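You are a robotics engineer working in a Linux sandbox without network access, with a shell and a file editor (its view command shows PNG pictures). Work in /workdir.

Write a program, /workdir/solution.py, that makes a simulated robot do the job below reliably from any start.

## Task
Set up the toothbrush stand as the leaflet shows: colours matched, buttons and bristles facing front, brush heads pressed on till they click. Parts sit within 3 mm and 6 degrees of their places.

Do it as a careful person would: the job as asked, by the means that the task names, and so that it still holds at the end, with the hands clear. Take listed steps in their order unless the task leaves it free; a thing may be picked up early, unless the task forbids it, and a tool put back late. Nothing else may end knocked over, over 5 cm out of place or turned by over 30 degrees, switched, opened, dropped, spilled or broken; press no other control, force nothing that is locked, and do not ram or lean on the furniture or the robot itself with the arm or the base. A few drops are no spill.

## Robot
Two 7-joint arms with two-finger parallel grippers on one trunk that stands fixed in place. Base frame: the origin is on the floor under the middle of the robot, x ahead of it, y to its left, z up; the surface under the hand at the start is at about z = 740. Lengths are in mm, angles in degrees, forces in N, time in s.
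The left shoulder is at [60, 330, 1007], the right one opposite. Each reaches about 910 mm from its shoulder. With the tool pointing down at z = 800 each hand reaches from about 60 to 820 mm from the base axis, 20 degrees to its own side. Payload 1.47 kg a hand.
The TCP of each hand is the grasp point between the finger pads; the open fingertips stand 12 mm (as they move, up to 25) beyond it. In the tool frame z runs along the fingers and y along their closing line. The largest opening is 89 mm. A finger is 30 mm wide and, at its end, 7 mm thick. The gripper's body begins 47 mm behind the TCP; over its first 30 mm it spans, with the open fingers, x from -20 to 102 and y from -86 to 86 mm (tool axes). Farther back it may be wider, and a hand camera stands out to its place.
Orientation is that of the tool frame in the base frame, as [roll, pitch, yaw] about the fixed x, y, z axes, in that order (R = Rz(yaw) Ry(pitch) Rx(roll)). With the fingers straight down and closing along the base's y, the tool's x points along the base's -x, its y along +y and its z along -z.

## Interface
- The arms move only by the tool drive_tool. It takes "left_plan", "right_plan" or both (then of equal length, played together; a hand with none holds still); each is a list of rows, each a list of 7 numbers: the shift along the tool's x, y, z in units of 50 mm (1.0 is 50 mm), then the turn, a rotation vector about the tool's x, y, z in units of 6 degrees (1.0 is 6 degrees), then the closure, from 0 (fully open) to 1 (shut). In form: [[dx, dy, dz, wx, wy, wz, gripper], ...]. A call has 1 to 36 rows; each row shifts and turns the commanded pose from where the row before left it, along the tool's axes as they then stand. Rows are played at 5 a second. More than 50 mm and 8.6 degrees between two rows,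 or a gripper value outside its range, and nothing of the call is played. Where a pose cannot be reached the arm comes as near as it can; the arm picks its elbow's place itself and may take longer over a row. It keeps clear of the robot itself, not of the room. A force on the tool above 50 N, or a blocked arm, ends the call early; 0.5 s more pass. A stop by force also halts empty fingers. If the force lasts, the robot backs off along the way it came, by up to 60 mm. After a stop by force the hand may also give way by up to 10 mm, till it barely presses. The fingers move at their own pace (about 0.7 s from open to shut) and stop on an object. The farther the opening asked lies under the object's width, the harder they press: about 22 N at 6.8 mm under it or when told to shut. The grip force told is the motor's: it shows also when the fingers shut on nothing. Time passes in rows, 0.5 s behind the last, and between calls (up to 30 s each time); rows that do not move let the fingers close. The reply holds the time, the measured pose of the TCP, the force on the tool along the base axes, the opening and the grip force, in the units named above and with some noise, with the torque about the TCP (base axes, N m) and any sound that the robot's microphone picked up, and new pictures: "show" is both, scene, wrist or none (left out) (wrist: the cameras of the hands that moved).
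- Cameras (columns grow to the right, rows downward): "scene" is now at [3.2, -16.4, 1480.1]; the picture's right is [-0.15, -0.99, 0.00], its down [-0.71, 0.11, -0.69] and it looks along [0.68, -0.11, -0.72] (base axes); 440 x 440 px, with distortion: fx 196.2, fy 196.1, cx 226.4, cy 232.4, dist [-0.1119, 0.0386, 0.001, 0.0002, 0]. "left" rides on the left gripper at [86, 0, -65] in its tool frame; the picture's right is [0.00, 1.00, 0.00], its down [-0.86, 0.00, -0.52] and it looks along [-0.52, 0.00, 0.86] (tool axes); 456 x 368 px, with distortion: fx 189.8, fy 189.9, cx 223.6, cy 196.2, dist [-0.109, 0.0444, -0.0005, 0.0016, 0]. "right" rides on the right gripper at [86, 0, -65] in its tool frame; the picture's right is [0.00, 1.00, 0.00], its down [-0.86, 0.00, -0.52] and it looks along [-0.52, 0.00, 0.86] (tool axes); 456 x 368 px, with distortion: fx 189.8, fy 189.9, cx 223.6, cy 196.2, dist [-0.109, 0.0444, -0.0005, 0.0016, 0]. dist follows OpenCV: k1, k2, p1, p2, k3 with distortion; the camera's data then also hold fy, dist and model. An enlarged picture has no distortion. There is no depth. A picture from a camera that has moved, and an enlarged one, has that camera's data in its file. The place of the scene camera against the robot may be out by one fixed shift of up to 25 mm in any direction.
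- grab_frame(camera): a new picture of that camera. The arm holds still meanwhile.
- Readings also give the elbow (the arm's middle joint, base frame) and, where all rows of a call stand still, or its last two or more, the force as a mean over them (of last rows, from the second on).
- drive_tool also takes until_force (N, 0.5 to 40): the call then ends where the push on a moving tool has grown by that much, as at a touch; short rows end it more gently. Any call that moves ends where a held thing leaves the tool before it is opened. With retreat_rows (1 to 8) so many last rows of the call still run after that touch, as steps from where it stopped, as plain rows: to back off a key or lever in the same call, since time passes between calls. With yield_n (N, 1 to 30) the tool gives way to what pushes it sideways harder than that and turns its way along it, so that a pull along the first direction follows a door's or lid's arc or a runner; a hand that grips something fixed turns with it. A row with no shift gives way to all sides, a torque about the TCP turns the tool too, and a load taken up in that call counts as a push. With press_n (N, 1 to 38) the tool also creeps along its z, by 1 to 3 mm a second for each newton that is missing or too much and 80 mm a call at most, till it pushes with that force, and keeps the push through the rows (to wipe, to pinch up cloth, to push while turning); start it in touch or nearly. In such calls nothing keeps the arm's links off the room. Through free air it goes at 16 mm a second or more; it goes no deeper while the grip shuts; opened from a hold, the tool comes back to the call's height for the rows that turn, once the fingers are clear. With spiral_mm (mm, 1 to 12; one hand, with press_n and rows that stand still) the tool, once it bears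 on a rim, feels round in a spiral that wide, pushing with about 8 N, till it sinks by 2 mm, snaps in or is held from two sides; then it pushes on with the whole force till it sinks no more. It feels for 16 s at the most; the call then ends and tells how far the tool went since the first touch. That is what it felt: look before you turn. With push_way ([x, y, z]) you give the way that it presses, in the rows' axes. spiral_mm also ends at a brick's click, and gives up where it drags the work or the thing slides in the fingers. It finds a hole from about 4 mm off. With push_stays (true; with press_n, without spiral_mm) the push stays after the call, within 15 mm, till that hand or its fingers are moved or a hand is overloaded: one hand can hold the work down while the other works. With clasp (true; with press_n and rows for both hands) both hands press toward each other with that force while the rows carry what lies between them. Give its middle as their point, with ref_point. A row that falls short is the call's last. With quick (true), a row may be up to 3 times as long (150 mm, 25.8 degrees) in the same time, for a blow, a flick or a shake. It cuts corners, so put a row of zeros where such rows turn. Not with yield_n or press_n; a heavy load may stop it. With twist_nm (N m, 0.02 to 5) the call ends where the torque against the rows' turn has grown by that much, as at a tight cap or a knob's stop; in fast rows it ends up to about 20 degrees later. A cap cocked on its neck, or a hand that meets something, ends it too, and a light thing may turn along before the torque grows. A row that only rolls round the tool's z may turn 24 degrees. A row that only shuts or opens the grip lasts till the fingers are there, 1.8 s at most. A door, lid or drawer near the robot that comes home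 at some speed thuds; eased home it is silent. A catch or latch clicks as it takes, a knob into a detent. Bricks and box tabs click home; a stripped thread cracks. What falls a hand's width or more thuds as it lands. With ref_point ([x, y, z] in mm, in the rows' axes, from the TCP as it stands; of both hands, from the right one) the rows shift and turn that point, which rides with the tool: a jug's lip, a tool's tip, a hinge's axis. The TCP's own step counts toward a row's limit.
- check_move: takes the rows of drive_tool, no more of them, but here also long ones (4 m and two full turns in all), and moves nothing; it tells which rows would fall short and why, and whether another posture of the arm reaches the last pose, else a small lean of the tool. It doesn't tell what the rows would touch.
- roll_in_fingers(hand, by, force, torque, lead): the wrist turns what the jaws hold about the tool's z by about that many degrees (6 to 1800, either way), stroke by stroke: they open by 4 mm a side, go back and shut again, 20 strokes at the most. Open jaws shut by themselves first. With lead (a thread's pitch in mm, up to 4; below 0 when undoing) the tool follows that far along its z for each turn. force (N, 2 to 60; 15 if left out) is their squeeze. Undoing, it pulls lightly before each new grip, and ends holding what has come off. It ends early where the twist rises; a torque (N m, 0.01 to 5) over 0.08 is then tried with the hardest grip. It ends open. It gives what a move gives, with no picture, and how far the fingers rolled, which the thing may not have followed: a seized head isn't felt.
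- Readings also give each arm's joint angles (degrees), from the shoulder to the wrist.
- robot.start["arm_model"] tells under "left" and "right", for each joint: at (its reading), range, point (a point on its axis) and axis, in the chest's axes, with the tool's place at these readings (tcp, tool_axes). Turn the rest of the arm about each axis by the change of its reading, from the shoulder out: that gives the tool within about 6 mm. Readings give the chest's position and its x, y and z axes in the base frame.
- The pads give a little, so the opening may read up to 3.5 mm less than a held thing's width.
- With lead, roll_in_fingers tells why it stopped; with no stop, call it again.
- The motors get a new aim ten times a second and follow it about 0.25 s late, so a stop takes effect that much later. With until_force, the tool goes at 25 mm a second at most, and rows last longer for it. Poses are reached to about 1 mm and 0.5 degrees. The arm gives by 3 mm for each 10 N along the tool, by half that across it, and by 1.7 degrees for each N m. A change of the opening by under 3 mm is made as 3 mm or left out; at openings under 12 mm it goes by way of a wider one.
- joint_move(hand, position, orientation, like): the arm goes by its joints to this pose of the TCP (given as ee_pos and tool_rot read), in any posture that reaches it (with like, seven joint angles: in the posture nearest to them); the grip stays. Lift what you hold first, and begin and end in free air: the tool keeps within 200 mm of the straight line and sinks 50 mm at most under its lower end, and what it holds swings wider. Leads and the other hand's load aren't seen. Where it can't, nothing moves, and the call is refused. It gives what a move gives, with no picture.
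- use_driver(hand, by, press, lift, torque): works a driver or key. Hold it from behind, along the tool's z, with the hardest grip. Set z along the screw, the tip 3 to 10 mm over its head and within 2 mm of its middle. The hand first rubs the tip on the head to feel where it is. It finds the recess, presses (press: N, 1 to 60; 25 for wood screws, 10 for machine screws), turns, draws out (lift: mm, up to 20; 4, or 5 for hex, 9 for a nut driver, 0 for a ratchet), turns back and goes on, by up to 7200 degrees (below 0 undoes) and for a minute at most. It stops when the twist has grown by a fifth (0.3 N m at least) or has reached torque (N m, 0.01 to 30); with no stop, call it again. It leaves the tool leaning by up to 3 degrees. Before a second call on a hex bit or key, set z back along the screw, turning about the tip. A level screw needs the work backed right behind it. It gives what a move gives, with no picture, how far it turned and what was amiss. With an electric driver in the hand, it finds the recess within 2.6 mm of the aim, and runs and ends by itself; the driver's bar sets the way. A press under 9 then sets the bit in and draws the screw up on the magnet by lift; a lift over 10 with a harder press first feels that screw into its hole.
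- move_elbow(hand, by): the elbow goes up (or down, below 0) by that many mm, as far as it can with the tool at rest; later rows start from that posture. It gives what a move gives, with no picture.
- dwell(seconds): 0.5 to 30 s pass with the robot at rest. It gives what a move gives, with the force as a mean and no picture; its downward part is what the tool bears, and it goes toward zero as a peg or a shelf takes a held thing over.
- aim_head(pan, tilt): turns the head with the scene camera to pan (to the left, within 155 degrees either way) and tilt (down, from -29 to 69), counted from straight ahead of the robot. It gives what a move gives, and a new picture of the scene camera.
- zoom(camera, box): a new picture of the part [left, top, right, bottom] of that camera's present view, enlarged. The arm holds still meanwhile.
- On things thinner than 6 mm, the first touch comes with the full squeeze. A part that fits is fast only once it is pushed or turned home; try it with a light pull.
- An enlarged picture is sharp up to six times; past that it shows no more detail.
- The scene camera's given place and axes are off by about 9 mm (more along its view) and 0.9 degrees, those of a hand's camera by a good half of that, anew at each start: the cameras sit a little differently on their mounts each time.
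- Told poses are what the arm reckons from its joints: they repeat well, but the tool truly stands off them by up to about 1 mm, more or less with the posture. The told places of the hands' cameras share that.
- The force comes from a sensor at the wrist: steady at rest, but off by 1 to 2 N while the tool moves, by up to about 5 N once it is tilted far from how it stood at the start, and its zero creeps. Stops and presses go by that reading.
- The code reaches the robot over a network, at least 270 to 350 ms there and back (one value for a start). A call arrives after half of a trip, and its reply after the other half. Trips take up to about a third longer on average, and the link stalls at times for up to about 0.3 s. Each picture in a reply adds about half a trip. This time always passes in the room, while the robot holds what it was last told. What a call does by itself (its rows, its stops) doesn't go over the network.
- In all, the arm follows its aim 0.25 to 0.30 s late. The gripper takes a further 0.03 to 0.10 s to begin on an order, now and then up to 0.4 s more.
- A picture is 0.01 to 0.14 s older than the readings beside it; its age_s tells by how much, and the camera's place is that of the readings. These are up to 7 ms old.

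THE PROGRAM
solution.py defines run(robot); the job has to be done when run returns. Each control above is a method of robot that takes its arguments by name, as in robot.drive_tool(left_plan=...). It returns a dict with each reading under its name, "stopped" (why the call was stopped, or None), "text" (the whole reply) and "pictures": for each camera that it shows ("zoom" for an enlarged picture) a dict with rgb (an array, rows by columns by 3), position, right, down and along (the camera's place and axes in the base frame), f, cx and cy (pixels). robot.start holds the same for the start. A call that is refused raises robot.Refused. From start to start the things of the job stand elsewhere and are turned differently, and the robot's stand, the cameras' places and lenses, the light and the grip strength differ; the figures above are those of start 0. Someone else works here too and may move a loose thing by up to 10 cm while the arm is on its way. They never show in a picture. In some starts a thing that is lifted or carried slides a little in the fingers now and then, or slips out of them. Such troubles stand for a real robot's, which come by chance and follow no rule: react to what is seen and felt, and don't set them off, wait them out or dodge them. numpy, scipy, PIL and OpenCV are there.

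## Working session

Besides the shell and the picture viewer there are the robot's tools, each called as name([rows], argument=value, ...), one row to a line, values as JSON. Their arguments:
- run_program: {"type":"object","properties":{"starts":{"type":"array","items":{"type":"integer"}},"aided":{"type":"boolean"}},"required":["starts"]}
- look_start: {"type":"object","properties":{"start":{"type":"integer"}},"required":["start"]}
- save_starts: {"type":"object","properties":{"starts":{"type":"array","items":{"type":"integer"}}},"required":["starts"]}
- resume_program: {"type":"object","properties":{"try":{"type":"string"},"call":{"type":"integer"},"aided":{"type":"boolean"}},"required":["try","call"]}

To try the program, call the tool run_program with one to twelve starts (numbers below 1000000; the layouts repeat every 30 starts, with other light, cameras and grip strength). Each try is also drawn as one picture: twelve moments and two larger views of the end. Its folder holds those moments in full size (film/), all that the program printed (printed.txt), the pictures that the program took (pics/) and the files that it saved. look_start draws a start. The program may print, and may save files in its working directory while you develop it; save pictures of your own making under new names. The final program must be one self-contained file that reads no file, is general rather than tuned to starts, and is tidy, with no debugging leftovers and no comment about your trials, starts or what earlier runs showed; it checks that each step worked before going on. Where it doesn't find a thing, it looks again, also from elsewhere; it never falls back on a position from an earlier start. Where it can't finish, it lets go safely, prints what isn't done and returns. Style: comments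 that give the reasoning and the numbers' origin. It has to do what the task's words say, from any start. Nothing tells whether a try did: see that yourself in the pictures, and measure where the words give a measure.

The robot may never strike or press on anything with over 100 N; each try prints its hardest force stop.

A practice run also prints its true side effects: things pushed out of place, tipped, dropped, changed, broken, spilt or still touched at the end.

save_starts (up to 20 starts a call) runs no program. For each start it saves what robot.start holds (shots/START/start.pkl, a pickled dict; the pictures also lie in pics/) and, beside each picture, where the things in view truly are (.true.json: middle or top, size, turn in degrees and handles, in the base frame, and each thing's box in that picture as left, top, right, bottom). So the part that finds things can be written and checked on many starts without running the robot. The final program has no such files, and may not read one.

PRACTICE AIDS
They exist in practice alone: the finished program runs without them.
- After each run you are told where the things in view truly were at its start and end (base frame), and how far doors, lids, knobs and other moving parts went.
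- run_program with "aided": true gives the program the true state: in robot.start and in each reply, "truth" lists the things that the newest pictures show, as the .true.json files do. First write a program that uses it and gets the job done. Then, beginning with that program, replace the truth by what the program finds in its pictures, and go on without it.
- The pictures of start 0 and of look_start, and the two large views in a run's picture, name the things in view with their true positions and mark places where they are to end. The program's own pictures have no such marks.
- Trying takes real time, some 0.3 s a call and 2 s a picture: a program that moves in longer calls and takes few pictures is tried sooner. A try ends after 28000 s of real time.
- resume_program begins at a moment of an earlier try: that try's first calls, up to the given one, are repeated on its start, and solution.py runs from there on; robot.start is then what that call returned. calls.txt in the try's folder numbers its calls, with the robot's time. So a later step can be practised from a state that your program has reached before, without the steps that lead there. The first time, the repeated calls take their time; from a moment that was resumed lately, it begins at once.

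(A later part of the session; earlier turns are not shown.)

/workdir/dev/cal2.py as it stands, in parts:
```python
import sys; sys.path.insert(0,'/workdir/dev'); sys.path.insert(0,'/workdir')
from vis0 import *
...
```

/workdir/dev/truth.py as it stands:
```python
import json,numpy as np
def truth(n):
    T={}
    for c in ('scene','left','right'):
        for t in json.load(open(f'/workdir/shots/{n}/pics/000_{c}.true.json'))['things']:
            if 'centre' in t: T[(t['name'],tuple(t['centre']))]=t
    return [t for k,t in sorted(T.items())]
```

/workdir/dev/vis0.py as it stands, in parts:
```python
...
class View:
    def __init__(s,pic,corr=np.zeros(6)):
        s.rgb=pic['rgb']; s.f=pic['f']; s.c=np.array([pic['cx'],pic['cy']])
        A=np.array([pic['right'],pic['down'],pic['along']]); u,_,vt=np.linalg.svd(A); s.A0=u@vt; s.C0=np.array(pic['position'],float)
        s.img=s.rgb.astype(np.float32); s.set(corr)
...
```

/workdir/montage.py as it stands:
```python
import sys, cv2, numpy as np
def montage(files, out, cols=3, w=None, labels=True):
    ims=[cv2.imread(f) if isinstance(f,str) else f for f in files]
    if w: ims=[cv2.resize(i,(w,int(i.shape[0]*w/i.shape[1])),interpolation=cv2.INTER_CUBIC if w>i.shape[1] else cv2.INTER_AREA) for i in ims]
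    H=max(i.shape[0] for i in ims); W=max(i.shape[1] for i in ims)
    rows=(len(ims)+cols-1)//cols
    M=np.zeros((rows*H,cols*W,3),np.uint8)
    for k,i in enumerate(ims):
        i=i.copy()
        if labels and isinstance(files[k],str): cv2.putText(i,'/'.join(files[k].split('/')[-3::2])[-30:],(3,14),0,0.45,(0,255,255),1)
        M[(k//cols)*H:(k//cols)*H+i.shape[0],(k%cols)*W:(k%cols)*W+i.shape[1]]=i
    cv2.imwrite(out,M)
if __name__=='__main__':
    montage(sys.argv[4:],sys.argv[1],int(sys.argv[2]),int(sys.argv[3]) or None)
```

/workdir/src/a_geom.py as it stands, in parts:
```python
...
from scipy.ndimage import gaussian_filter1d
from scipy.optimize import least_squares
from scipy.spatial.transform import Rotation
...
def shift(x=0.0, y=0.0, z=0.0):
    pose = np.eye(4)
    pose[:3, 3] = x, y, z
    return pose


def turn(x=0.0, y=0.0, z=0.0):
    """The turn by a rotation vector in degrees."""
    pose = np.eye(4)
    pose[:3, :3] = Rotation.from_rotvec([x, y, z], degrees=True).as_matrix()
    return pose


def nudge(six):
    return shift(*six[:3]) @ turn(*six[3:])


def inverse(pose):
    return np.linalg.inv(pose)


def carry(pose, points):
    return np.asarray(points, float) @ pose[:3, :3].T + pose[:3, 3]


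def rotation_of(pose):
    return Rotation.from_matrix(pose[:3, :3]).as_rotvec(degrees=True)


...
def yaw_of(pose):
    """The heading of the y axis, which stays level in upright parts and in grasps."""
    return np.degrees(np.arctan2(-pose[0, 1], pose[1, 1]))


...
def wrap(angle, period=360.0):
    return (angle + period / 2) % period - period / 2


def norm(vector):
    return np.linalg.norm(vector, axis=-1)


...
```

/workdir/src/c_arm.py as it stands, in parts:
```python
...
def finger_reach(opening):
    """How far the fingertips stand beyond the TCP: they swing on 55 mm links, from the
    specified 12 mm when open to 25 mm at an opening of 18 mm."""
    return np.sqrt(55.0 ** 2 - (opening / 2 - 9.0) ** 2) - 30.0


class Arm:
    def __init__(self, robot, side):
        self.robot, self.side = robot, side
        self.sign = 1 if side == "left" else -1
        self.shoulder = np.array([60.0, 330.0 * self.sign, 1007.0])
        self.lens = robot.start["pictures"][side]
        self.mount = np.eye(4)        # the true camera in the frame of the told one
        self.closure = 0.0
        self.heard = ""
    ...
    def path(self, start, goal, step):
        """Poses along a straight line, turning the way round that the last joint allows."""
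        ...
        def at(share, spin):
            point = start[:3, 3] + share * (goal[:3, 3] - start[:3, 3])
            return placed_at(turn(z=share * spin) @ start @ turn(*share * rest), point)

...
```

View /workdir/tmp/sc.png

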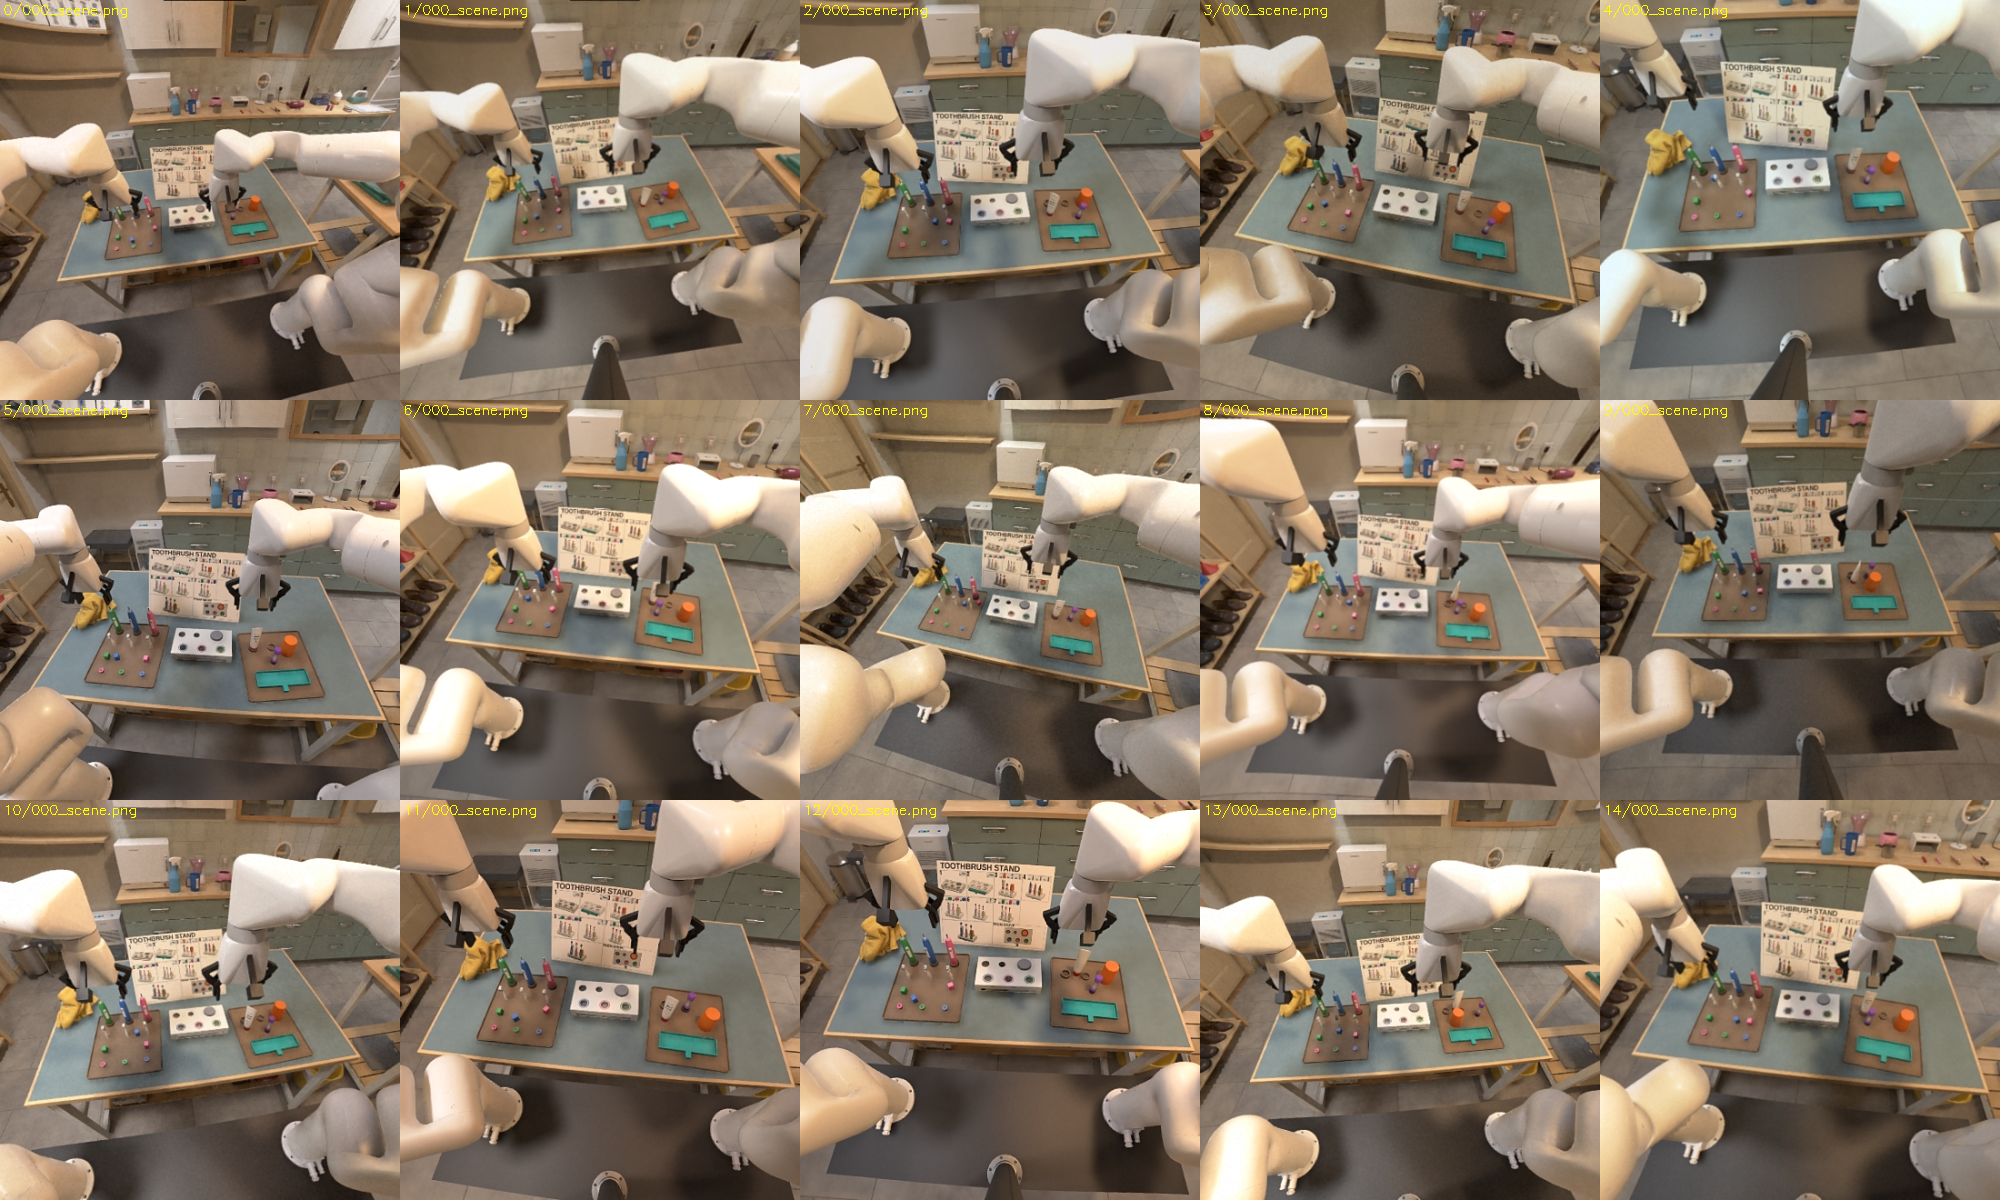

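```bash
cd /workdir
python3 - <<'E'
import sys,pickle,cv2,numpy as np; sys.path.insert(0,'dev')
from truth import truth
from montage import montage
print(set((t['name'],tuple(t['foot_top_z'])) for n in range(15) for t in truth(n)))
ims=[]
for n in range(15):
    s=pickle.load(open(f'shots/{n}/start.pkl','rb'))
    for c in ('left','right'):
        ims.append(s['pictures'][c]['rgb'][...,::-1])
montage(ims,'tmp/h.png',6,330)
E
```

```text
{('bristle hood', (744.0, 769.0)), ('drip pan', (744.0, 758.0)), ('click-on brush head', (744.0, 816.0)), ('mint paste tube', (744.0, 869.0)), ('name ring', (751.0, 756.0)), ('rinsing beaker', (744.0, 819.0)), ('toothbrush handle', (744.0, 898.0)), ('sand timer', (744.0, 830.0))}
```

View /workdir/tmp/h.png

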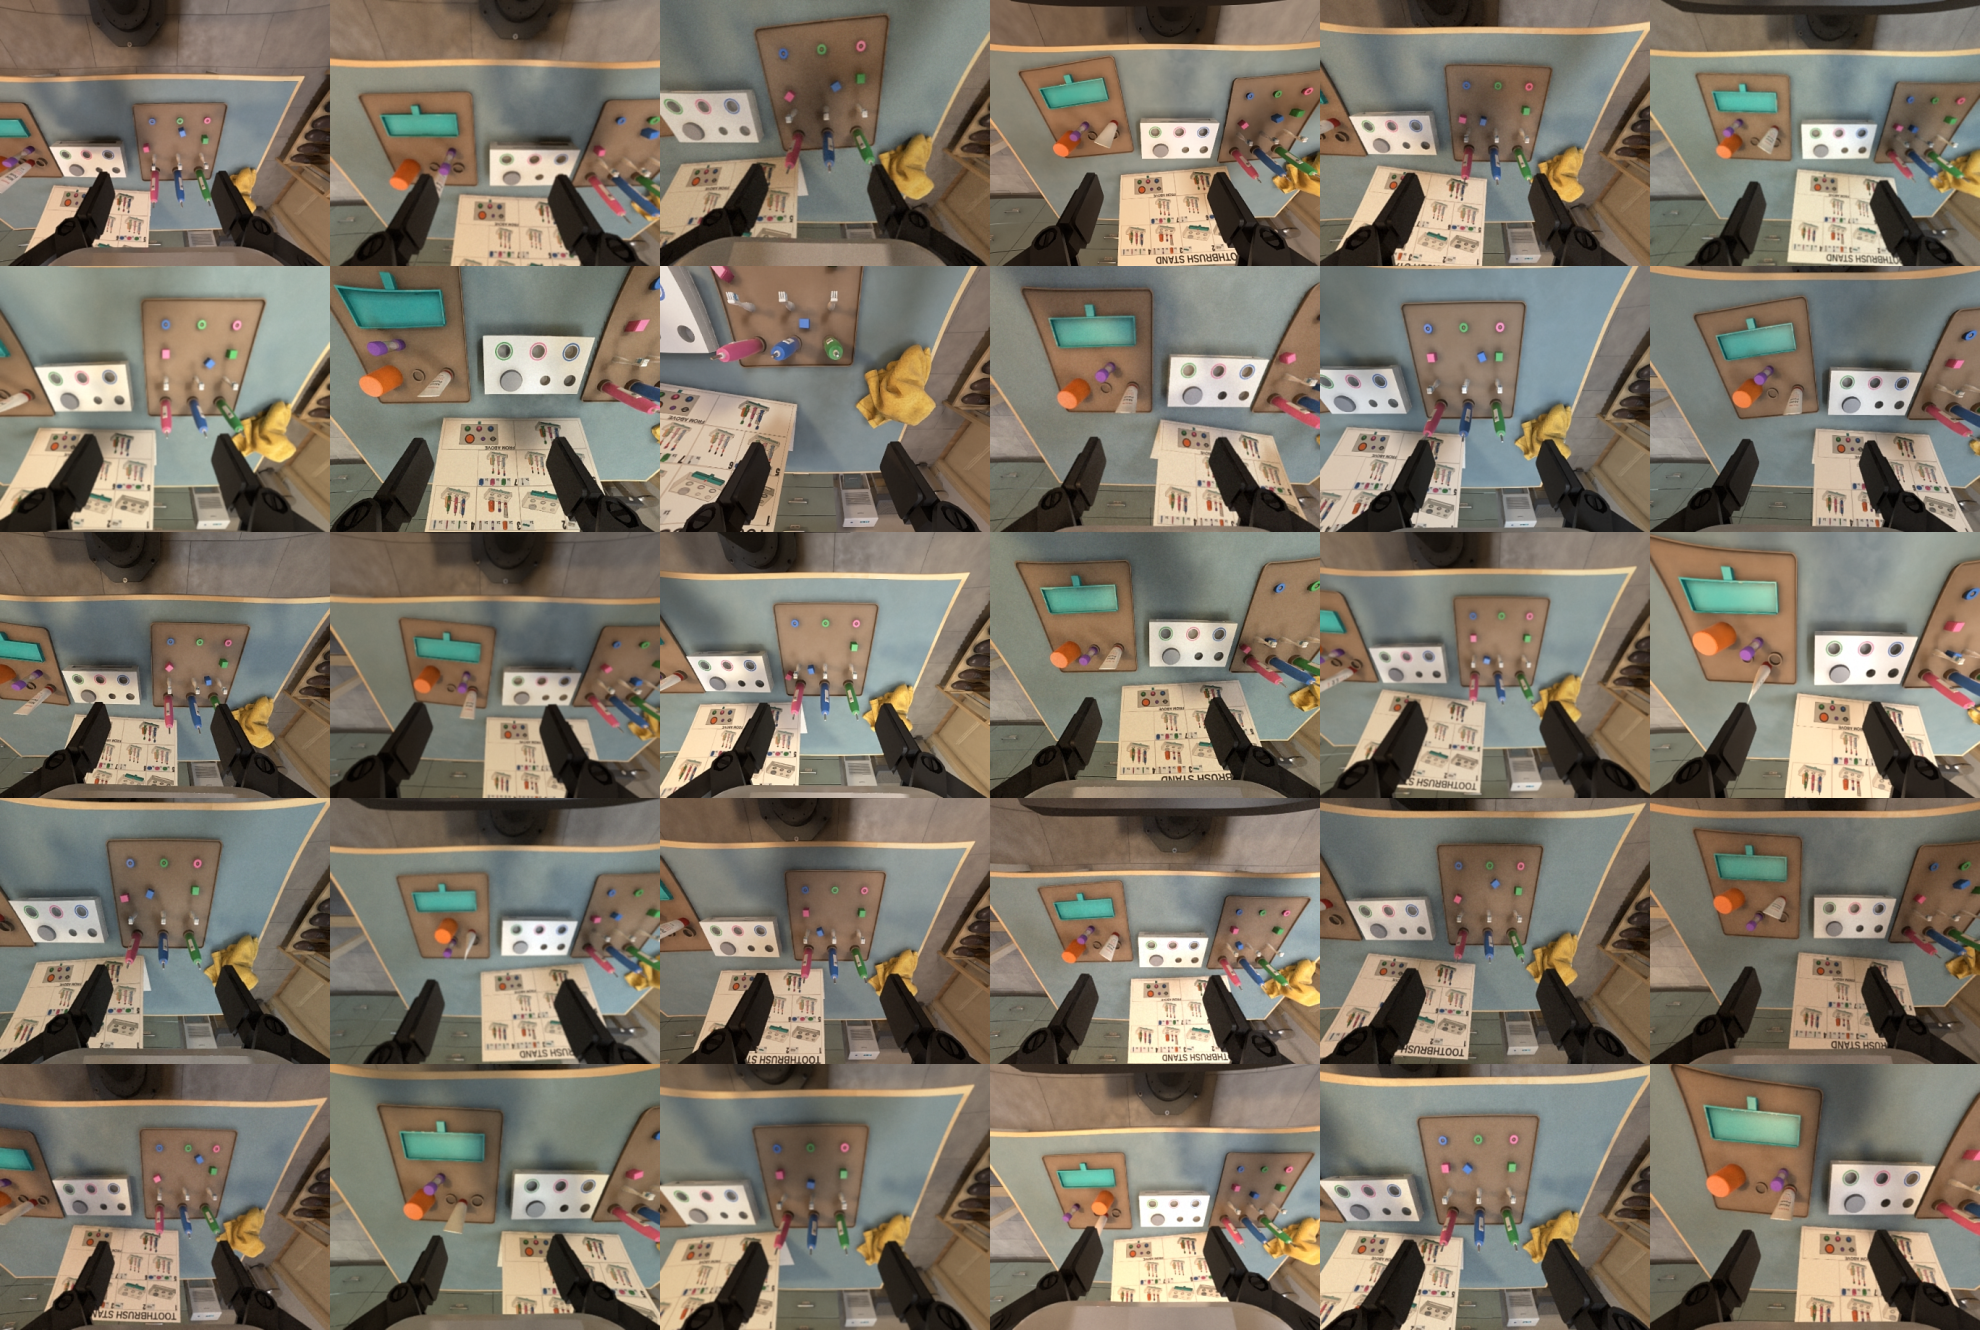

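```bash
cd /workdir && python3 - <<'E'
import sys,pickle,cv2,numpy as np; sys.path.insert(0,'dev')
from truth import truth
from montage import montage
import collections
def proj(p,P):
    A=np.array([p['right'],p['down'],p['along']]); d=(np.array(P)-p['position'])@A.T
    return cv2.projectPoints(d.reshape(-1,3),np.zeros(3),np.zeros(3),np.array([[p['f'],0,p['cx']],[0,p['f'],p['cy']],[0,0,1]]),np.array(p['dist']))[0].reshape(-1,2)
# histogram of hue/sat over table region
H=np.zeros((101,360))
edge=[]
for n in range(15):
    s=pickle.load(open(f'shots/{n}/start.pkl','rb'))
    T=truth(n); pink=min((t['centre'] for t in T if 'handle' in t['name']),key=lambda c:c[1])
    for c in ('left','right'):
        p=s['pictures'][c]; hsv=cv2.cvtColor(cv2.GaussianBlur(p['rgb'],(0,0),.6).astype(np.float32)/255,cv2.COLOR_RGB2HSV)
        x0,y0=pink[0]-89,pink[1]-211
        poly=proj(p,[[x0+x,y0+y,744] for x,y in [(-150,y) for y in range(-430,431,43)]+[(130,y) for y in range(430,-431,-43)]])
        m=np.zeros(hsv.shape[:2],np.uint8); cv2.fillPoly(m,[poly.astype(np.int32)],1); m&=hsv[...,2]>0.15
        np.add.at(H,((hsv[...,1][m>0]*100).astype(int),hsv[...,0][m>0].astype(int)%360),1)
    p=s['pictures']['right']; xs=np.arange(-350,-40,1.); uv=proj(p,[[x0+x,y0,740] for x in xs]).astype(np.float32)
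    pr=cv2.remap(p['rgb'],uv[None,:,0],uv[None,:,1],1)[0].astype(float); k=np.argmax(pr[:,0]-pr[:,2]); edge.append((n,x0,y0,xs[k]))
print(edge)
im=np.log1p(H); im=(im/im.max()*255).astype(np.uint8); im=cv2.applyColorMap(cv2.resize(im,(1440,606),interpolation=0),cv2.COLORMAP_TURBO)
for h in range(0,360,20): cv2.line(im,(h*4,0),(h*4,606),(90,90,90)); cv2.putText(im,str(h),(h*4,600),0,.4,(255,255,255))
for s in range(0,100,10): cv2.line(im,(0,s*6),(1440,s*6),(90,90,90)); cv2.putText(im,str(s),(0,s*6+10),0,.4,(255,255,255))
cv2.imwrite('tmp/hs.png',im)
E
```

```text
[(0, 586.0, -29.0, np.float64(-234.0)), (1, 483.0, -28.0, np.float64(-229.0)), (2, 486.0, -33.0, np.float64(-226.0)), (3, 426.0, 114.0, np.float64(-129.0)), (4, 426.0, -36.0, np.float64(-187.0)), (5, 526.0, 64.0, np.float64(-214.0)), (6, 526.0, 64.0, np.float64(-220.0)), (7, 476.0, 114.0, np.float64(-51.0)), (8, 476.0, 14.0, np.float64(-41.0)), (9, 476.0, 14.0, np.float64(-220.0)), (10, 526.0, -86.0, np.float64(-221.0)), (11, 426.0, 64.0, np.float64(-224.0)), (12, 476.0, 14.0, np.float64(-215.0)), (13, 526.0, -36.0, np.float64(-227.0)), (14, 476.0, 64.0, np.float64(-115.0))]
```

View /workdir/tmp/hs.png

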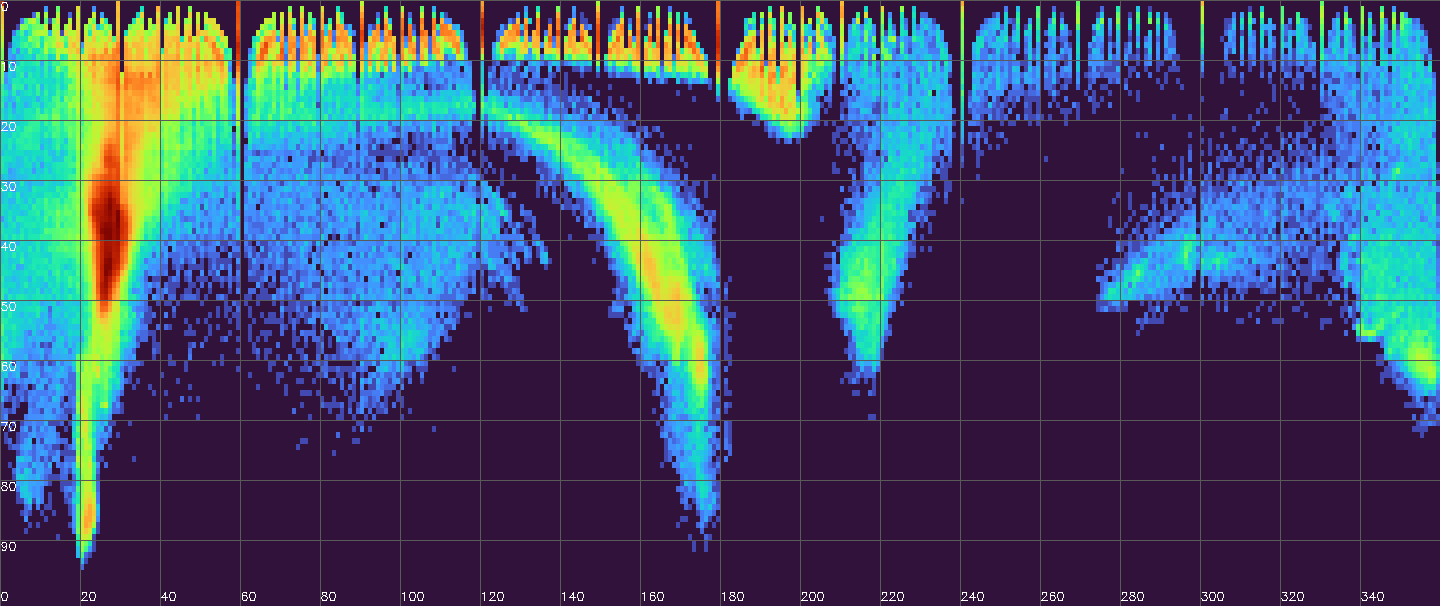

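```bash
cd /workdir && sed -i 's/^from scipy.optimize import least_squares$/from scipy.spatial import ConvexHull/' src/a_geom.py && cat > src/b_shapes.py <<'E'

# ---------------------------------------------------------------- shapes

# Heights of the surfaces over the floor, and all sizes below, are measured in pictures.
TABLE, TRAY, PEDESTAL, STAND_TOP = 740.0, 744.0, 751.0, 781.0
HOLE_DEPTH = 18.0


class Piece:
    """A convex solid of one colour. Without a colour it has no outline worth seeking."""

    def __init__(self, colour, points):
        self.colour, self.points = colour, np.array(points, float)
        self.faces = np.unique(ConvexHull(self.points).equations.round(5), axis=0)
        self.middle = (self.points.min(0) + self.points.max(0)) / 2
        self.radius = norm(self.points - self.middle).max()

    def entry(self, eye, rays):
        """Where each ray from the eye enters, in lengths of that ray; inf for a miss."""
        out = np.full(len(rays), np.inf)
        near = norm(np.cross(rays, self.middle - eye)) < self.radius * norm(rays)
        rate = rays[near] @ self.faces[:, :3].T + 1e-12
        reach = -(self.faces[:, :3] @ eye + self.faces[:, 3]) / rate
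        enter = np.where(rate < 0, reach, 0).max(1)
        leave = np.where(rate > 0, reach, np.inf).min(1)
        out[near] = np.where(enter < leave, enter, np.inf)
        return out

    def skin(self, pitch):
        """Points on the surface, about a pitch apart."""
        low, high = self.points.min(0), self.points.max(0)
        counts = np.ceil((high - low) / pitch).astype(int) + 1
        grid = np.stack(np.meshgrid(*map(np.linspace, low, high, counts)), -1).reshape(-1, 3)
        gaps = grid @ self.faces[:, :3].T + self.faces[:, 3]
        gap = gaps.max(1, keepdims=True)
        return (grid - gap * self.faces[gaps.argmax(1), :3])[np.abs(gap[:, 0]) < pitch / 2]


def oval(z, depth, width, x=0.0, y=0.0):
    angles = np.linspace(0, 2 * np.pi, 40, endpoint=False)
    return np.c_[x + depth * np.cos(angles), y + width * np.sin(angles), np.full(40, z)]


def lathe(colour, *profile, x=0.0, y=0.0):
    """A round piece through (height, radius) pairs."""
    return Piece(colour, np.vstack([oval(z, r, r, x, y) for z, r in profile]))


def box(colour, xs, ys, zs):
    return Piece(colour, [(x, y, z) for x in xs for y in ys for z in zs])


HANDLE_HOLES = {"blue": 72.0, "pink": 0.0, "green": -72.0}       # y, on the line x = 0
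TUBE_HOLE, TIMER_HOLE, BOSS = (64.0, 86.0), (64.0, 26.0), (64.0, -54.0)


def stand_top():
    """What is seen on the stand, as wafers laid on one another. The origin is the mouth of
    the pink hole."""
    pieces = [box("pale", (-30, 98), (-115, 115), (-0.1, 0))]
    for colour, y in HANDLE_HOLES.items():
        pieces += [lathe(colour, (0, 18.6), (0.02, 18.6), y=y),
                   lathe("pale", (0, 15.6), (0.04, 15.6), y=y)]
    for (x, y), r in ((TUBE_HOLE, 14.25), (TIMER_HOLE, 12.35)):
        pieces.append(lathe("any", (0, r), (0.02, r), x=x, y=y))
    return pieces + [lathe(None, (0, 23.5), (9, 23.5), x=BOSS[0], y=BOSS[1])]


STAND_BODY = box(None, (-30, 98), (-115, 115), (TABLE - STAND_TOP, -0.2))
LEAFLET = box(None, (155, 300), (-240, 240), (TABLE - STAND_TOP, 260))


def pan_shape():
    return [box("teal", (0, 60), (-95, 95), (0, 12.5)), box("teal", (-22, 0), (-9, 9), (0, 14))]


def tube_shape():
    body = np.vstack([oval(18, 14, 14), oval(55, 11, 16.3), oval(90, 6.5, 18.4), oval(125, 0.5, 20.5)])
    return [Piece("pale", body), lathe("red", (0, 13.75), (18, 13.75))]


def timer_shape():
    return [lathe("purple", (64, 11.9), (84.5, 11.9), (86, 10.4)),
            lathe("purple", (0, 10.4), (1.5, 11.9), (21, 11.9)), lathe(None, (21, 11), (64, 11))]


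def beaker_shape():
    return [lathe("orange", (0, 28), (73, 24.3), (75, 22.7))]


def handle_shape(colour):
    return [lathe(colour, (0, 12), (2, 13), (105, 13), (130, 9.5)),
            box("pale", (-14, -11), (-5.7, 5.7), (45, 100)),
            lathe("pale", (130, 4), (135, 4)), lathe("any", (135, 2.2), (152, 2.2), (154, 1.5))]


def ring_shape(colour):
    return [lathe(colour, (0, 9.4), (4.5, 9.4), (5, 8.9))]


def head_shape():
    tufts = [box(colour, (-11.5, -2.2), (-4.7, 4.7), zs) for colour, zs in
             (("pale", (52, 58.3)), ("any", (58.3, 64.7)), ("pale", (64.7, 71)))]
    return [lathe("pale", (0, 7), (20, 6.2), (38, 3)), lathe("pale", (38, 3), (50, 2.7)),
            box("pale", (-2.2, 2.3), (-5.5, 5.5), (49, 72))] + tufts


def hood_shape(colour):
    return [box(colour, (-9.25, 9.25), (-8.15, 8.15), (0, 25))]

E
cat > src/d_vision.py <<'E'

# ---------------------------------------------------------------- vision

# Each colour's hue, the half width of its hues, and the saturation at which it begins to
# count. The trays (hue 27, saturation to 0.55) and the table (to 0.2) fit none of them.
COLOURS = {"pink": (348, 18, 0.2), "blue": (222, 18, 0.2), "green": (105, 32, 0.2),
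           "teal": (164, 22, 0.2), "purple": (295, 30, 0.2), "orange": (21, 8, 0.6),
           "red": (5, 12, 0.4)}


def ramp(value, low, high):
    return np.clip((value - low) / (high - low), 0, 1)


def sample(image, pixels):
    pixels = np.asarray(pixels, np.float32)
    flat = pixels.reshape(-1, 1, 2)
    # cv2.remap takes under 32768 rows at a time.
    out = [cv2.remap(image, flat[k:k + 30000], None, cv2.INTER_LINEAR, borderMode=cv2.BORDER_REPLICATE)
           for k in range(0, len(flat), 30000)]
    return np.concatenate(out).reshape(pixels.shape[:-1] + image.shape[2:])


class View:
    """A picture of a hand's camera, with the place it was taken from."""

    def __init__(self, picture, arm):
        self.arm, self.tool, self.fingers = arm, arm.tool.copy(), finger_pieces(arm.opening)
        self.f, self.centre = picture["f"], np.array([picture["cx"], picture["cy"]])
        u, _, vt = np.linalg.svd(np.array([picture[k] for k in ("right", "down", "along")]).T)
        self.told = shift(*picture["position"])
        self.told[:3, :3] = u @ vt
        self.rgb = cv2.GaussianBlur(picture["rgb"].astype(np.float32) / 255, (0, 0), 0.8)
        self.size = np.array(self.rgb.shape[1::-1])
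        self.tone = np.log(self.rgb + 0.1)       # so that edges count alike in light and shade
        self.hsv = cv2.cvtColor(self.rgb, cv2.COLOR_RGB2HSV)
        self.maps = {}

    @property
    def camera(self):
        return self.told @ self.arm.mount

    def likeness(self, colour):
        """For each pixel, from 0 to 1, how much it looks like the colour."""
        if colour not in self.maps:
            hue, saturation, value = np.moveaxis(self.hsv, 2, 0)
            if colour == "any":
                like = np.full_like(hue, 0.5)
            elif colour == "pale":       # white in this room's warm light; the table is greener
                warmth = self.tone[..., 0] - self.tone[..., 1]
                like = ramp(saturation, 0.42, 0.28) * ramp(warmth, -0.02, 0.04) * ramp(value, 0.15, 0.3)
            else:
                middle, spread, least = COLOURS[colour]
                like = ramp(np.abs(wrap(hue - middle)), spread + 8, spread) * ramp(saturation, least, least + 0.12)
                like *= ramp(value, 0.05, 0.1)
            self.maps[colour] = like.astype(np.float32)
        return self.maps[colour]

    def pixels(self, points, pose=None):
        """Where points appear; pose takes them to the camera, by default from the base."""
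        seen = carry(inverse(self.camera) if pose is None else pose, points)
        return seen[..., :2] / np.maximum(seen[..., 2:], 1) * self.f + self.centre

    def shows(self, pixels, border=3):
        return ((pixels > border) & (pixels < self.size - 1 - border)).all(-1)

    def hidden(self, points, others):
        """Whether the fingers or other things lie between the camera and the points."""
        out = np.zeros(len(points), bool)
        for pieces, pose in [(self.fingers, self.tool)] + list(others):
            local = inverse(pose)
            eye = carry(local, self.camera[:3, 3])
            rays = carry(local, points) - eye
            for piece in pieces:
                out |= piece.entry(eye, rays) < 0.995
        return out

    def contrast(self, pixels, step, colours):
        """How well an outline at these pixels parts its colours from what is a step beyond."""
        inner, outer = pixels - step, pixels + step
        strength = norm(sample(self.tone, inner) - sample(self.tone, outer))
        return strength / (strength + 0.15) * self.colour_fit(inner, outer, colours)

    def colour_fit(self, inner, outer, colours):
        out = np.zeros(inner.shape[:-1])
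        for colour in set(colours):
            like, own = self.likeness(colour), colours == colour
            out[own] = (0.1 + 0.9 * sample(like, inner[own])) * (1 - 0.6 * sample(like, outer[own]))
        return out


class Outline:
    """The points of a shape that make its visible edges in a view, with the edges' outward
    normals in the picture, their colours and the pixels per mm there."""

    def __init__(self, pieces, pose, view, others=(), pitch=1.5):
        local = inverse(view.camera) @ pose
        points, normals, colours = [np.zeros((0, 3))], [np.zeros((0, 2))], []
        for piece in pieces:
            if piece.colour is None or carry(local, piece.points)[:, 2].min() < 10:
                continue
            flat = view.pixels(piece.points, local).astype(np.float32)
            loop = cv2.convexHull(flat, returnPoints=False)[:, 0]
            loop = np.append(loop, loop[0])
            sides = np.diff(flat[loop], axis=0)
            run = np.append(0, np.cumsum(norm(sides)))
            gap = max(3.0, pitch * view.f / carry(local, piece.middle)[2])
            at = np.arange(gap / 2, run[-1], gap)
            side = sides[np.searchsorted(run, at) - 1]
            points.append(np.stack([np.interp(at, run, axis) for axis in piece.points[loop].T], 1))
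            normals.append(side[:, ::-1] * [1, -1] / norm(side)[:, None])
            colours += [piece.colour] * len(at)
        points, normals, colours = np.vstack(points), np.vstack(normals), np.array(colours, object)

        # An edge shows unless, just outside it, the shape is nearer or has the same colour.
        depth = carry(local, points)[:, 2]
        eye = inverse(local)[:3, 3]
        rays = points + 0.4 * normals @ local[:2, :3] - eye
        entries = np.array([piece.entry(eye, rays) for piece in pieces])
        beyond = np.array([piece.colour for piece in pieces], object)[entries.argmin(0)]
        first = entries.min(0)
        keep = np.isinf(first) | ((first > 1 - 1.0 / depth) & (beyond != colours))
        self.whole = keep.sum()
        keep &= view.shows(view.pixels(points, local))
        keep &= ~view.hidden(carry(pose, points + 0.8 * normals @ local[:2, :3]), others)
        self.points, self.normals, self.colours = points[keep], normals[keep], colours[keep]
        self.scale = view.f / depth[keep]
        self.local, self.view = local, view

    def edges(self, reach):
        """The four likeliest edges within reach of each point: offsets in mm and scores."""
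        view, count = self.view, len(self.points)
        span = np.ceil(min(reach * self.scale.max(), 60) + 3)
        steps = np.arange(-span, span + 0.1, 0.5)
        pixels = view.pixels(self.points, self.local)[:, None]
        normals = self.normals[:, None]
        line = pixels + steps[:, None] * normals
        tangent = normals[..., ::-1] * [1, -1]
        # Edges lie where the light itself, not its logarithm, changes fastest.
        profile = sum(sample(view.rgb, line + k * tangent) for k in (-1.5, 0, 1.5)) / 3
        slope = norm(gaussian_filter1d(profile, 1.6, axis=1, order=1, mode="nearest"))
        before, here, after = slope[:, :-2], slope[:, 1:-1], slope[:, 2:]
        peaks = (here > before) & (here >= after) & view.shows(line[:, 1:-1], 1)
        score = peaks * view.contrast(line[:, 1:-1], 2.5 * normals, self.colours)
        score *= here / (here + 0.004)
        offset = steps[1:-1] + 0.25 * (before - after) / np.minimum(before - 2 * here + after, -1e-9)
        best = np.arange(count)[:, None], np.argsort(-score, axis=1)[:, :4]
        return np.where(peaks, offset, 0)[best] / self.scale[:, None], score[best]


def adjust(pieces, views, place, spreads, reach, others=(), pitch=1.5):
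    """Finds the parameters for which the shape's outline lies on the pictures' edges.
    place(parameters, view) is the shape's pose as that view's camera has it; the spreads
    say how far each parameter may be from zero. Edges first attract from `reach` mm away,
    then from ever nearer. Also returns the share of the outline that has found an edge."""
    spreads = np.array(spreads, float)
    values = np.zeros(len(spreads))
    found = 0.0
    for pull in np.geomspace(reach, 0.35, max(2, int(np.log2(reach / 0.35) + 1.5))):
        slopes, offsets, scores, blurs, whole = [], [], [], [], 0
        for view in views:
            outline = Outline(pieces, place(values, view), view, others, pitch)
            whole += outline.whole
            if len(outline.points) < 4:
                continue
            to_camera = inverse(view.camera)
            start = view.pixels(outline.points, outline.local)
            moved = [view.pixels(outline.points, to_camera @ place(values + 0.01 * unit, view)) - start
                     for unit in np.eye(len(values))]
            slopes.append((np.array(moved) * outline.normals).sum(-1).T / 0.01 / outline.scale[:, None])
            offset, score = outline.edges(2.5 * pull)
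            offsets.append(offset)
            scores.append(score)
            blurs.append(0.6 / outline.scale)
        if not slopes:
            return values, 0.0
        slope, offset, score, blur = map(np.concatenate, (slopes, offsets, scores, blurs))
        change = np.zeros(len(values))
        width = np.hypot(pull, blur)
        for _ in range(6):
            share = score * np.exp(-0.5 * ((offset - (slope @ change)[:, None]) / width[:, None]) ** 2)
            total = share.sum(1)
            target = (share * offset).sum(1) / (total + 1e-9)
            weight = total / (total + 0.1) / width ** 2
            change = np.linalg.solve((slope.T * weight) @ slope + np.diag(spreads ** -2.0),
                                     (slope.T * weight) @ target - values / spreads ** 2)
        values = values + change
        near = np.abs(offset - (slope @ change)[:, None]) < 1.5 * width[:, None]
        found = ramp((score * near).max(1), 0.06, 0.2).sum() / max(len(score), 0.25 * whole, 15)
    return values, found


def fit(pieces, pose, views, spreads, reach, others=(), about=None):
    """The pose near a guess that fits the views, and how well. The spreads are along and
    about the axes of the frame `about`, by default level ones through the shape's origin."""
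    about = shift(*pose[:3, 3]) if about is None else about
    rest = inverse(about) @ pose
    values, found = adjust(pieces, views, lambda six, _: about @ nudge(six) @ rest, spreads, reach, others)
    return about @ nudge(values) @ rest, found


def match(pieces, pose, offsets, views, slack, others=()):
    """How well the outline fits the views, to within `slack` mm, at each offset from a pose."""
    total, count, whole = np.zeros(len(offsets)), 0, 0
    for view in views:
        outline = Outline(pieces, pose, view, others, pitch=2 * slack)
        whole += outline.whole
        if len(outline.points):
            pixels = view.pixels(carry(pose, outline.points)[:, None] + offsets)
            step = (outline.normals * np.maximum(slack * outline.scale, 1.5)[:, None])[:, None]
            total += (view.contrast(pixels, step, outline.colours) * view.shows(pixels)).sum(0)
            count += len(pixels)
    return total / max(count, 0.4 * whole, 1)


def level_grid(xs, ys, pitch):
    xs, ys = (np.arange(low, high + pitch / 2, pitch) for low, high in (xs, ys))
    return np.stack(np.meshgrid(xs, ys, [0.0]), -1).reshape(-1, 3)


def search(pieces, keys, rests, places, views, others=(), slack=2.0):
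    """Candidate poses of a shape, best first: each resting pose is tried at each place (a
    level offset) where the key points, (colour, point) pairs, show their colours."""
    results = []
    for rest in rests:
        left = places
        for colour, point in keys:
            votes, seen = np.zeros(len(left)), np.zeros(len(left))
            for view in views if len(left) else ():
                pixels = view.pixels(left + carry(rest, point))
                seen += view.shows(pixels)
                votes += view.shows(pixels) * (sample(view.likeness(colour), pixels) > 0.3)
            left = left[(votes >= seen / 2) & (seen > 0)]
        # The outline hardly changes within a cell, so it is worked out once for each.
        cells, index = np.unique(np.round(left / 50), axis=0, return_inverse=True)
        for k in range(len(cells)):
            group = left[index.ravel() == k]
            middle = group.mean(0)
            scores = match(pieces, shift(*middle) @ rest, group - middle, views, slack, others)
            results.append((scores.max(), shift(*group[scores.argmax()]) @ rest))
    return [pose for _, pose in sorted(results, key=lambda result: -result[0])]

E
python3 - <<'E'
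s=open('/workdir/src/c_arm.py').read()
s=s.replace('''class Arm:''','''def finger_pieces(opening):
    """Both fingers: 30 mm wide, and thickening from 7 mm at the tip to the knuckle."""
    inner, tip = opening / 2, finger_reach(opening)
    section = [(inner, tip), (inner + 7, tip), (inner + 16, tip - 30), (inner + 30, -47), (inner, -47)]
    return [Piece(None, [(x, side * y, z) for x in (-15, 15) for y, z in section]) for side in (-1, 1)]


class Arm:''',1)
open('/workdir/src/c_arm.py','w').write(s)
E
cat > build.py <<'E'
import sys,glob
parts=sorted(glob.glob('/workdir/src/*.py'))+['/workdir/'+a for a in sys.argv[1:]]
open('/workdir/solution.py','w').write('\n\n\n'.join(open(p).read().strip('\n') for p in parts)+'\n')
E
cat > dev/lib.py <<'E'
import glob,sys,pickle,time
sys.path.insert(0,'/workdir'); sys.path.insert(0,'/workdir/dev')
for _p in sorted(glob.glob('/workdir/src/*.py')): exec(compile(open(_p).read(),_p,'exec'))
from montage import montage
from truth import truth
np.set_printoptions(suppress=True,precision=2,linewidth=200)
class FakeArm:
    def __init__(s,side): s.side=side; s.mount=np.eye(4)
    read=Arm.read
def old_views(run,arms):
    out=[]
    for s in pickle.load(open(f'/workdir/runs/{run}_start4/shots.pkl','rb')):
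        a=arms[s['hand']]; a.read(s['r']); v=View(s['pic'],a); v.tag=s['tag']; out.append(v)
    return out
def draw(view,items,others=(),k=2,text=''):
    im=cv2.resize((np.clip(view.rgb,0,1)**.75*255).astype(np.uint8)[...,::-1].copy(),None,fx=k,fy=k,interpolation=cv2.INTER_CUBIC)
    for pieces,pose in items:
        o=Outline(pieces,pose,view,others)
        for p in view.pixels(o.points,o.local): cv2.circle(im,tuple(np.round(((p+.5)*k-.5)*16).astype(int)),16,(0,255,255),-1,cv2.LINE_AA,4)
    cv2.putText(im,text,(3,18),0,.6,(255,255,0),2)
    return im
def six(p): return np.r_[p[:3,3],rotation_of(p)]
E
cat > dev/t1.py <<'E'
from lib import *
arms={h:FakeArm(h) for h in ('left','right')}
top=stand_top(); 
keys=[(c,(17.1,y,0)) for c,y in HANDLE_HOLES.items()]
for run,h,idx in (('004','left',[0,1,2,3,9,10]),('005','right',[0,1,2,3,7,8])):
    V=old_views(run,arms); views=[V[i] for i in idx]
    t=time.time()
    c=search(top,keys,[shift(z=STAND_TOP)@turn(z=a) for a in range(-20,21,2)],level_grid((350,700),(-200,220),1.5),views[:1])
    print(len(c),six(c[0]),time.time()-t)
    pose,q=fit(top,c[0],views[:1],[10,10,10,2,2,5],4); print(six(pose),q,time.time()-t)
    S=shift(*pose[:2,3],STAND_TOP)@turn(z=yaw_of(pose))
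    def place(p,view): return view.camera@inverse(nudge(p[6:]))@inverse(view.camera)@S@nudge(p[:6])
    p,q=adjust(top,views,place,[10,10,.01,.05,.05,3,6,6,6,.6,.6,.6],10,pitch=3)
    print(p,q,six(S@nudge(p[:6])),time.time()-t)
    arms[h].mount=nudge(p[6:]); S=S@nudge(p[:6])
    for v in V[:12]:
        P,q=fit(top,S,[v],[2,2,2,.3,.3,.3],2); print('  ',six(inverse(S)@P),round(q,2))
    montage([draw(v,[(top,S)]) for v in views],f'/workdir/tmp/t{h}.png',3,640)
    pickle.dump((arms[h].mount,S),open(f'/workdir/dev/cal_{h}.pkl','wb'))
E
cd dev && python3 t1.py
```

```text
15 [426.5 -33.5 781.    0.    0.    0. ] 0.1834735870361328
[424.04 -34.66 789.06  -0.32  -0.37   0.13] 1.0 0.23739886283874512
[ 1.19 -1.12  0.   -0.01  0.01 -1.16 -1.07 -0.87  7.96  0.4  -0.34  1.16] 0.9980642663569493 [425.23 -35.78 781.    -0.01   0.01  -1.04] 0.6871054172515869
   [ 0.09 -0.11  0.19  0.01  0.02 -0.01] 1.0
   [ 0.03 -0.02  0.6  -0.07 -0.01 -0.04] 1.0
   [-0.22 -0.23  0.4  -0.07 -0.07 -0.04] 1.0
   [ 0.19  0.16  0.02  0.14 -0.06 -0.07] 0.99
   [-0.24  0.23 -0.01  0.21 -0.08 -0.09] 0.98
   [-0.49 -0.44 -0.15  0.21 -0.08 -0.08] 0.99
   [-0.5   0.04 -0.09  0.1  -0.14 -0.07] 0.99
   [-0.37 -0.05  0.13 -0.05 -0.13 -0.03] 1.0
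   [-0.06  0.07  0.04 -0.1  -0.   -0.02] 1.0
   [ 0.03 -0.21 -0.19  0.03  0.06 -0.01] 1.0
   [-0.1   0.2  -0.41 -0.27  0.06  0.14] 1.0
   [ 0.11 -0.03  0.56 -0.15 -0.3   0.12] 1.0
14 [426.5 -30.5 781.    0.    0.    0. ] 0.15205121040344238
[426.83 -30.23 780.28   0.16  -0.    -0.15] 1.0 0.20637226104736328
[ 0.36 -4.58 -0.01  0.06 -0.01 -0.38 -3.94 -0.1  -0.57 -0.13 -0.26  0.29] 0.9974349943147294 [427.17 -34.81 780.99   0.06  -0.01  -0.53] 0.6398355960845947
   [-0.17 -0.08 -0.15  0.03 -0.11 -0.  ] 1.0
   [-0.05 -0.01  0.01 -0.03  0.05 -0.  ] 1.0
   [ 0.03 -0.03 -0.13 -0.03  0.19  0.02] 1.0
   [-0.02  0.04  0.06  0.15  0.08  0.  ] 0.99
   [-0.18 -0.16  0.06  0.09  0.05 -0.02] 1.0
   [ 0.02 -0.08 -0.43  0.    0.17  0.02] 1.0
   [ 0.08  0.1  -0.53 -0.05 -0.   -0.02] 1.0
   [ 0.05 -0.05 -0.13  0.05 -0.1   0.  ] 1.0
   [ 0.17  0.13  0.03 -0.12 -0.04  0.02] 1.0
   [ 0.11 -0.1   0.11 -0.01  0.18  0.04] 1.0
   [-0.12  0.06 -0.27 -0.03 -0.14  0.01] 0.94
   [ 0.15 -0.29 -0.2   0.17 -0.06  0.04] 1.0
```

```bash
cd /workdir/dev && sed -i "s/\[0,1,2,3,9,10\]/[0,1,2,3,4,5,9,10,13]/; s/\[0,1,2,3,7,8\]/[0,1,2,3,7,8,9,10,11]/" t1.py && python3 t1.py | grep -v "^   " && cat > t2.py <<'E'
from lib import *
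arms={h:FakeArm(h) for h in ('left','right')}; S={}
for h in arms: arms[h].mount,S[h]=pickle.load(open(f'cal_{h}.pkl','rb'))
V={r:old_views(r,arms) for r in ('004','005','006','007')}
def at(x,y,z,yaw=0): return shift(x,y,z)@turn(z=yaw)
ims=[]
def go(name,shape,guess,vs,spreads=[5,5,2,.5,.5,10],reach=3):
    views=[V[r][i] for r,i in vs]; t=time.time()
    P,q=fit(shape,guess,views,spreads,reach); print(name,six(P),round(q,2),round(time.time()-t,2))
    for v in views: ims.append(draw(v,[(shape,P)],text=name))
go('pan',pan_shape(),at(315,-325,744),[('005',24)])
go('tube',tube_shape(),at(485,-245,744),[('005',27),('005',30),('005',31)])
go('timer',timer_shape(),at(425,-297,744),[('005',28)])
go('beaker',beaker_shape(),at(485,-395,744),[('005',29)])
go('handle',handle_shape('green'),at(515,335,744,30),[('006',6)])
go('handle',handle_shape('pink'),at(515,175,744,15),[('004',23),('004',22)])
go('ring',ring_shape('green'),at(315,255,751),[('007',4)])
go('ring',ring_shape('blue'),at(315,175,751),[('004',28)])
go('hood',hood_shape('pink'),at(396,144,744,35),[('004',27)])
go('head',head_shape(),at(445,175,744),[('004',24),('004',25),('004',26),('007',9)])
montage(ims,'../tmp/t.png',4,500)
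E
python3 t2.py
```

```text
15 [426.5 -33.5 781.    0.    0.    0. ] 0.1902310848236084
[424.04 -34.66 789.06  -0.32  -0.37   0.13] 1.0 0.250415563583374
[ 0.92 -1.07  0.01  0.08 -0.05 -1.47 -0.62 -1.52  7.88  0.25 -0.47  1.4 ] 0.9943232896055912 [424.96 -35.73 781.01   0.08  -0.05  -1.34] 0.9583282470703125
14 [426.5 -30.5 781.    0.    0.    0. ] 0.143751859664917
[426.83 -30.23 780.28   0.16  -0.    -0.15] 1.0 0.19847726821899414
[ 0.38 -4.62 -0.01  0.07  0.01 -0.33 -3.91  0.01 -0.56 -0.1  -0.26  0.24] 0.9930829428665346 [427.19 -34.85 780.99   0.07   0.01  -0.48] 0.8768310546875
pan [ 315.78 -324.95  743.47    0.09   -1.26   -0.47] 0.89 0.03
tube [ 485.78 -245.09  744.38    0.11    0.17   -1.37] 0.63 0.07
timer [ 430.49 -297.67  743.05    0.23    1.18   -2.02] 0.74 0.02
beaker [ 483.26 -395.77  744.87    0.14    1.09   -6.53] 0.99 0.02
handle [517.67 335.1  742.79  -0.21  -0.75  27.93] 0.82 0.03
handle [515.71 184.98 743.66   3.48  -1.02  23.09] 0.8 0.05
ring [315.24 253.28 752.53   0.     0.07   4.35] 1.0 0.01
ring [314.67 172.8  752.22   0.18   0.01  -3.14] 0.91 0.01
hood [394.81 144.46 743.8   -0.08   0.36  34.87] 1.0 0.02
head [444.74 173.29 745.22  -0.03   0.8   -0.75] 0.77 0.08
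```

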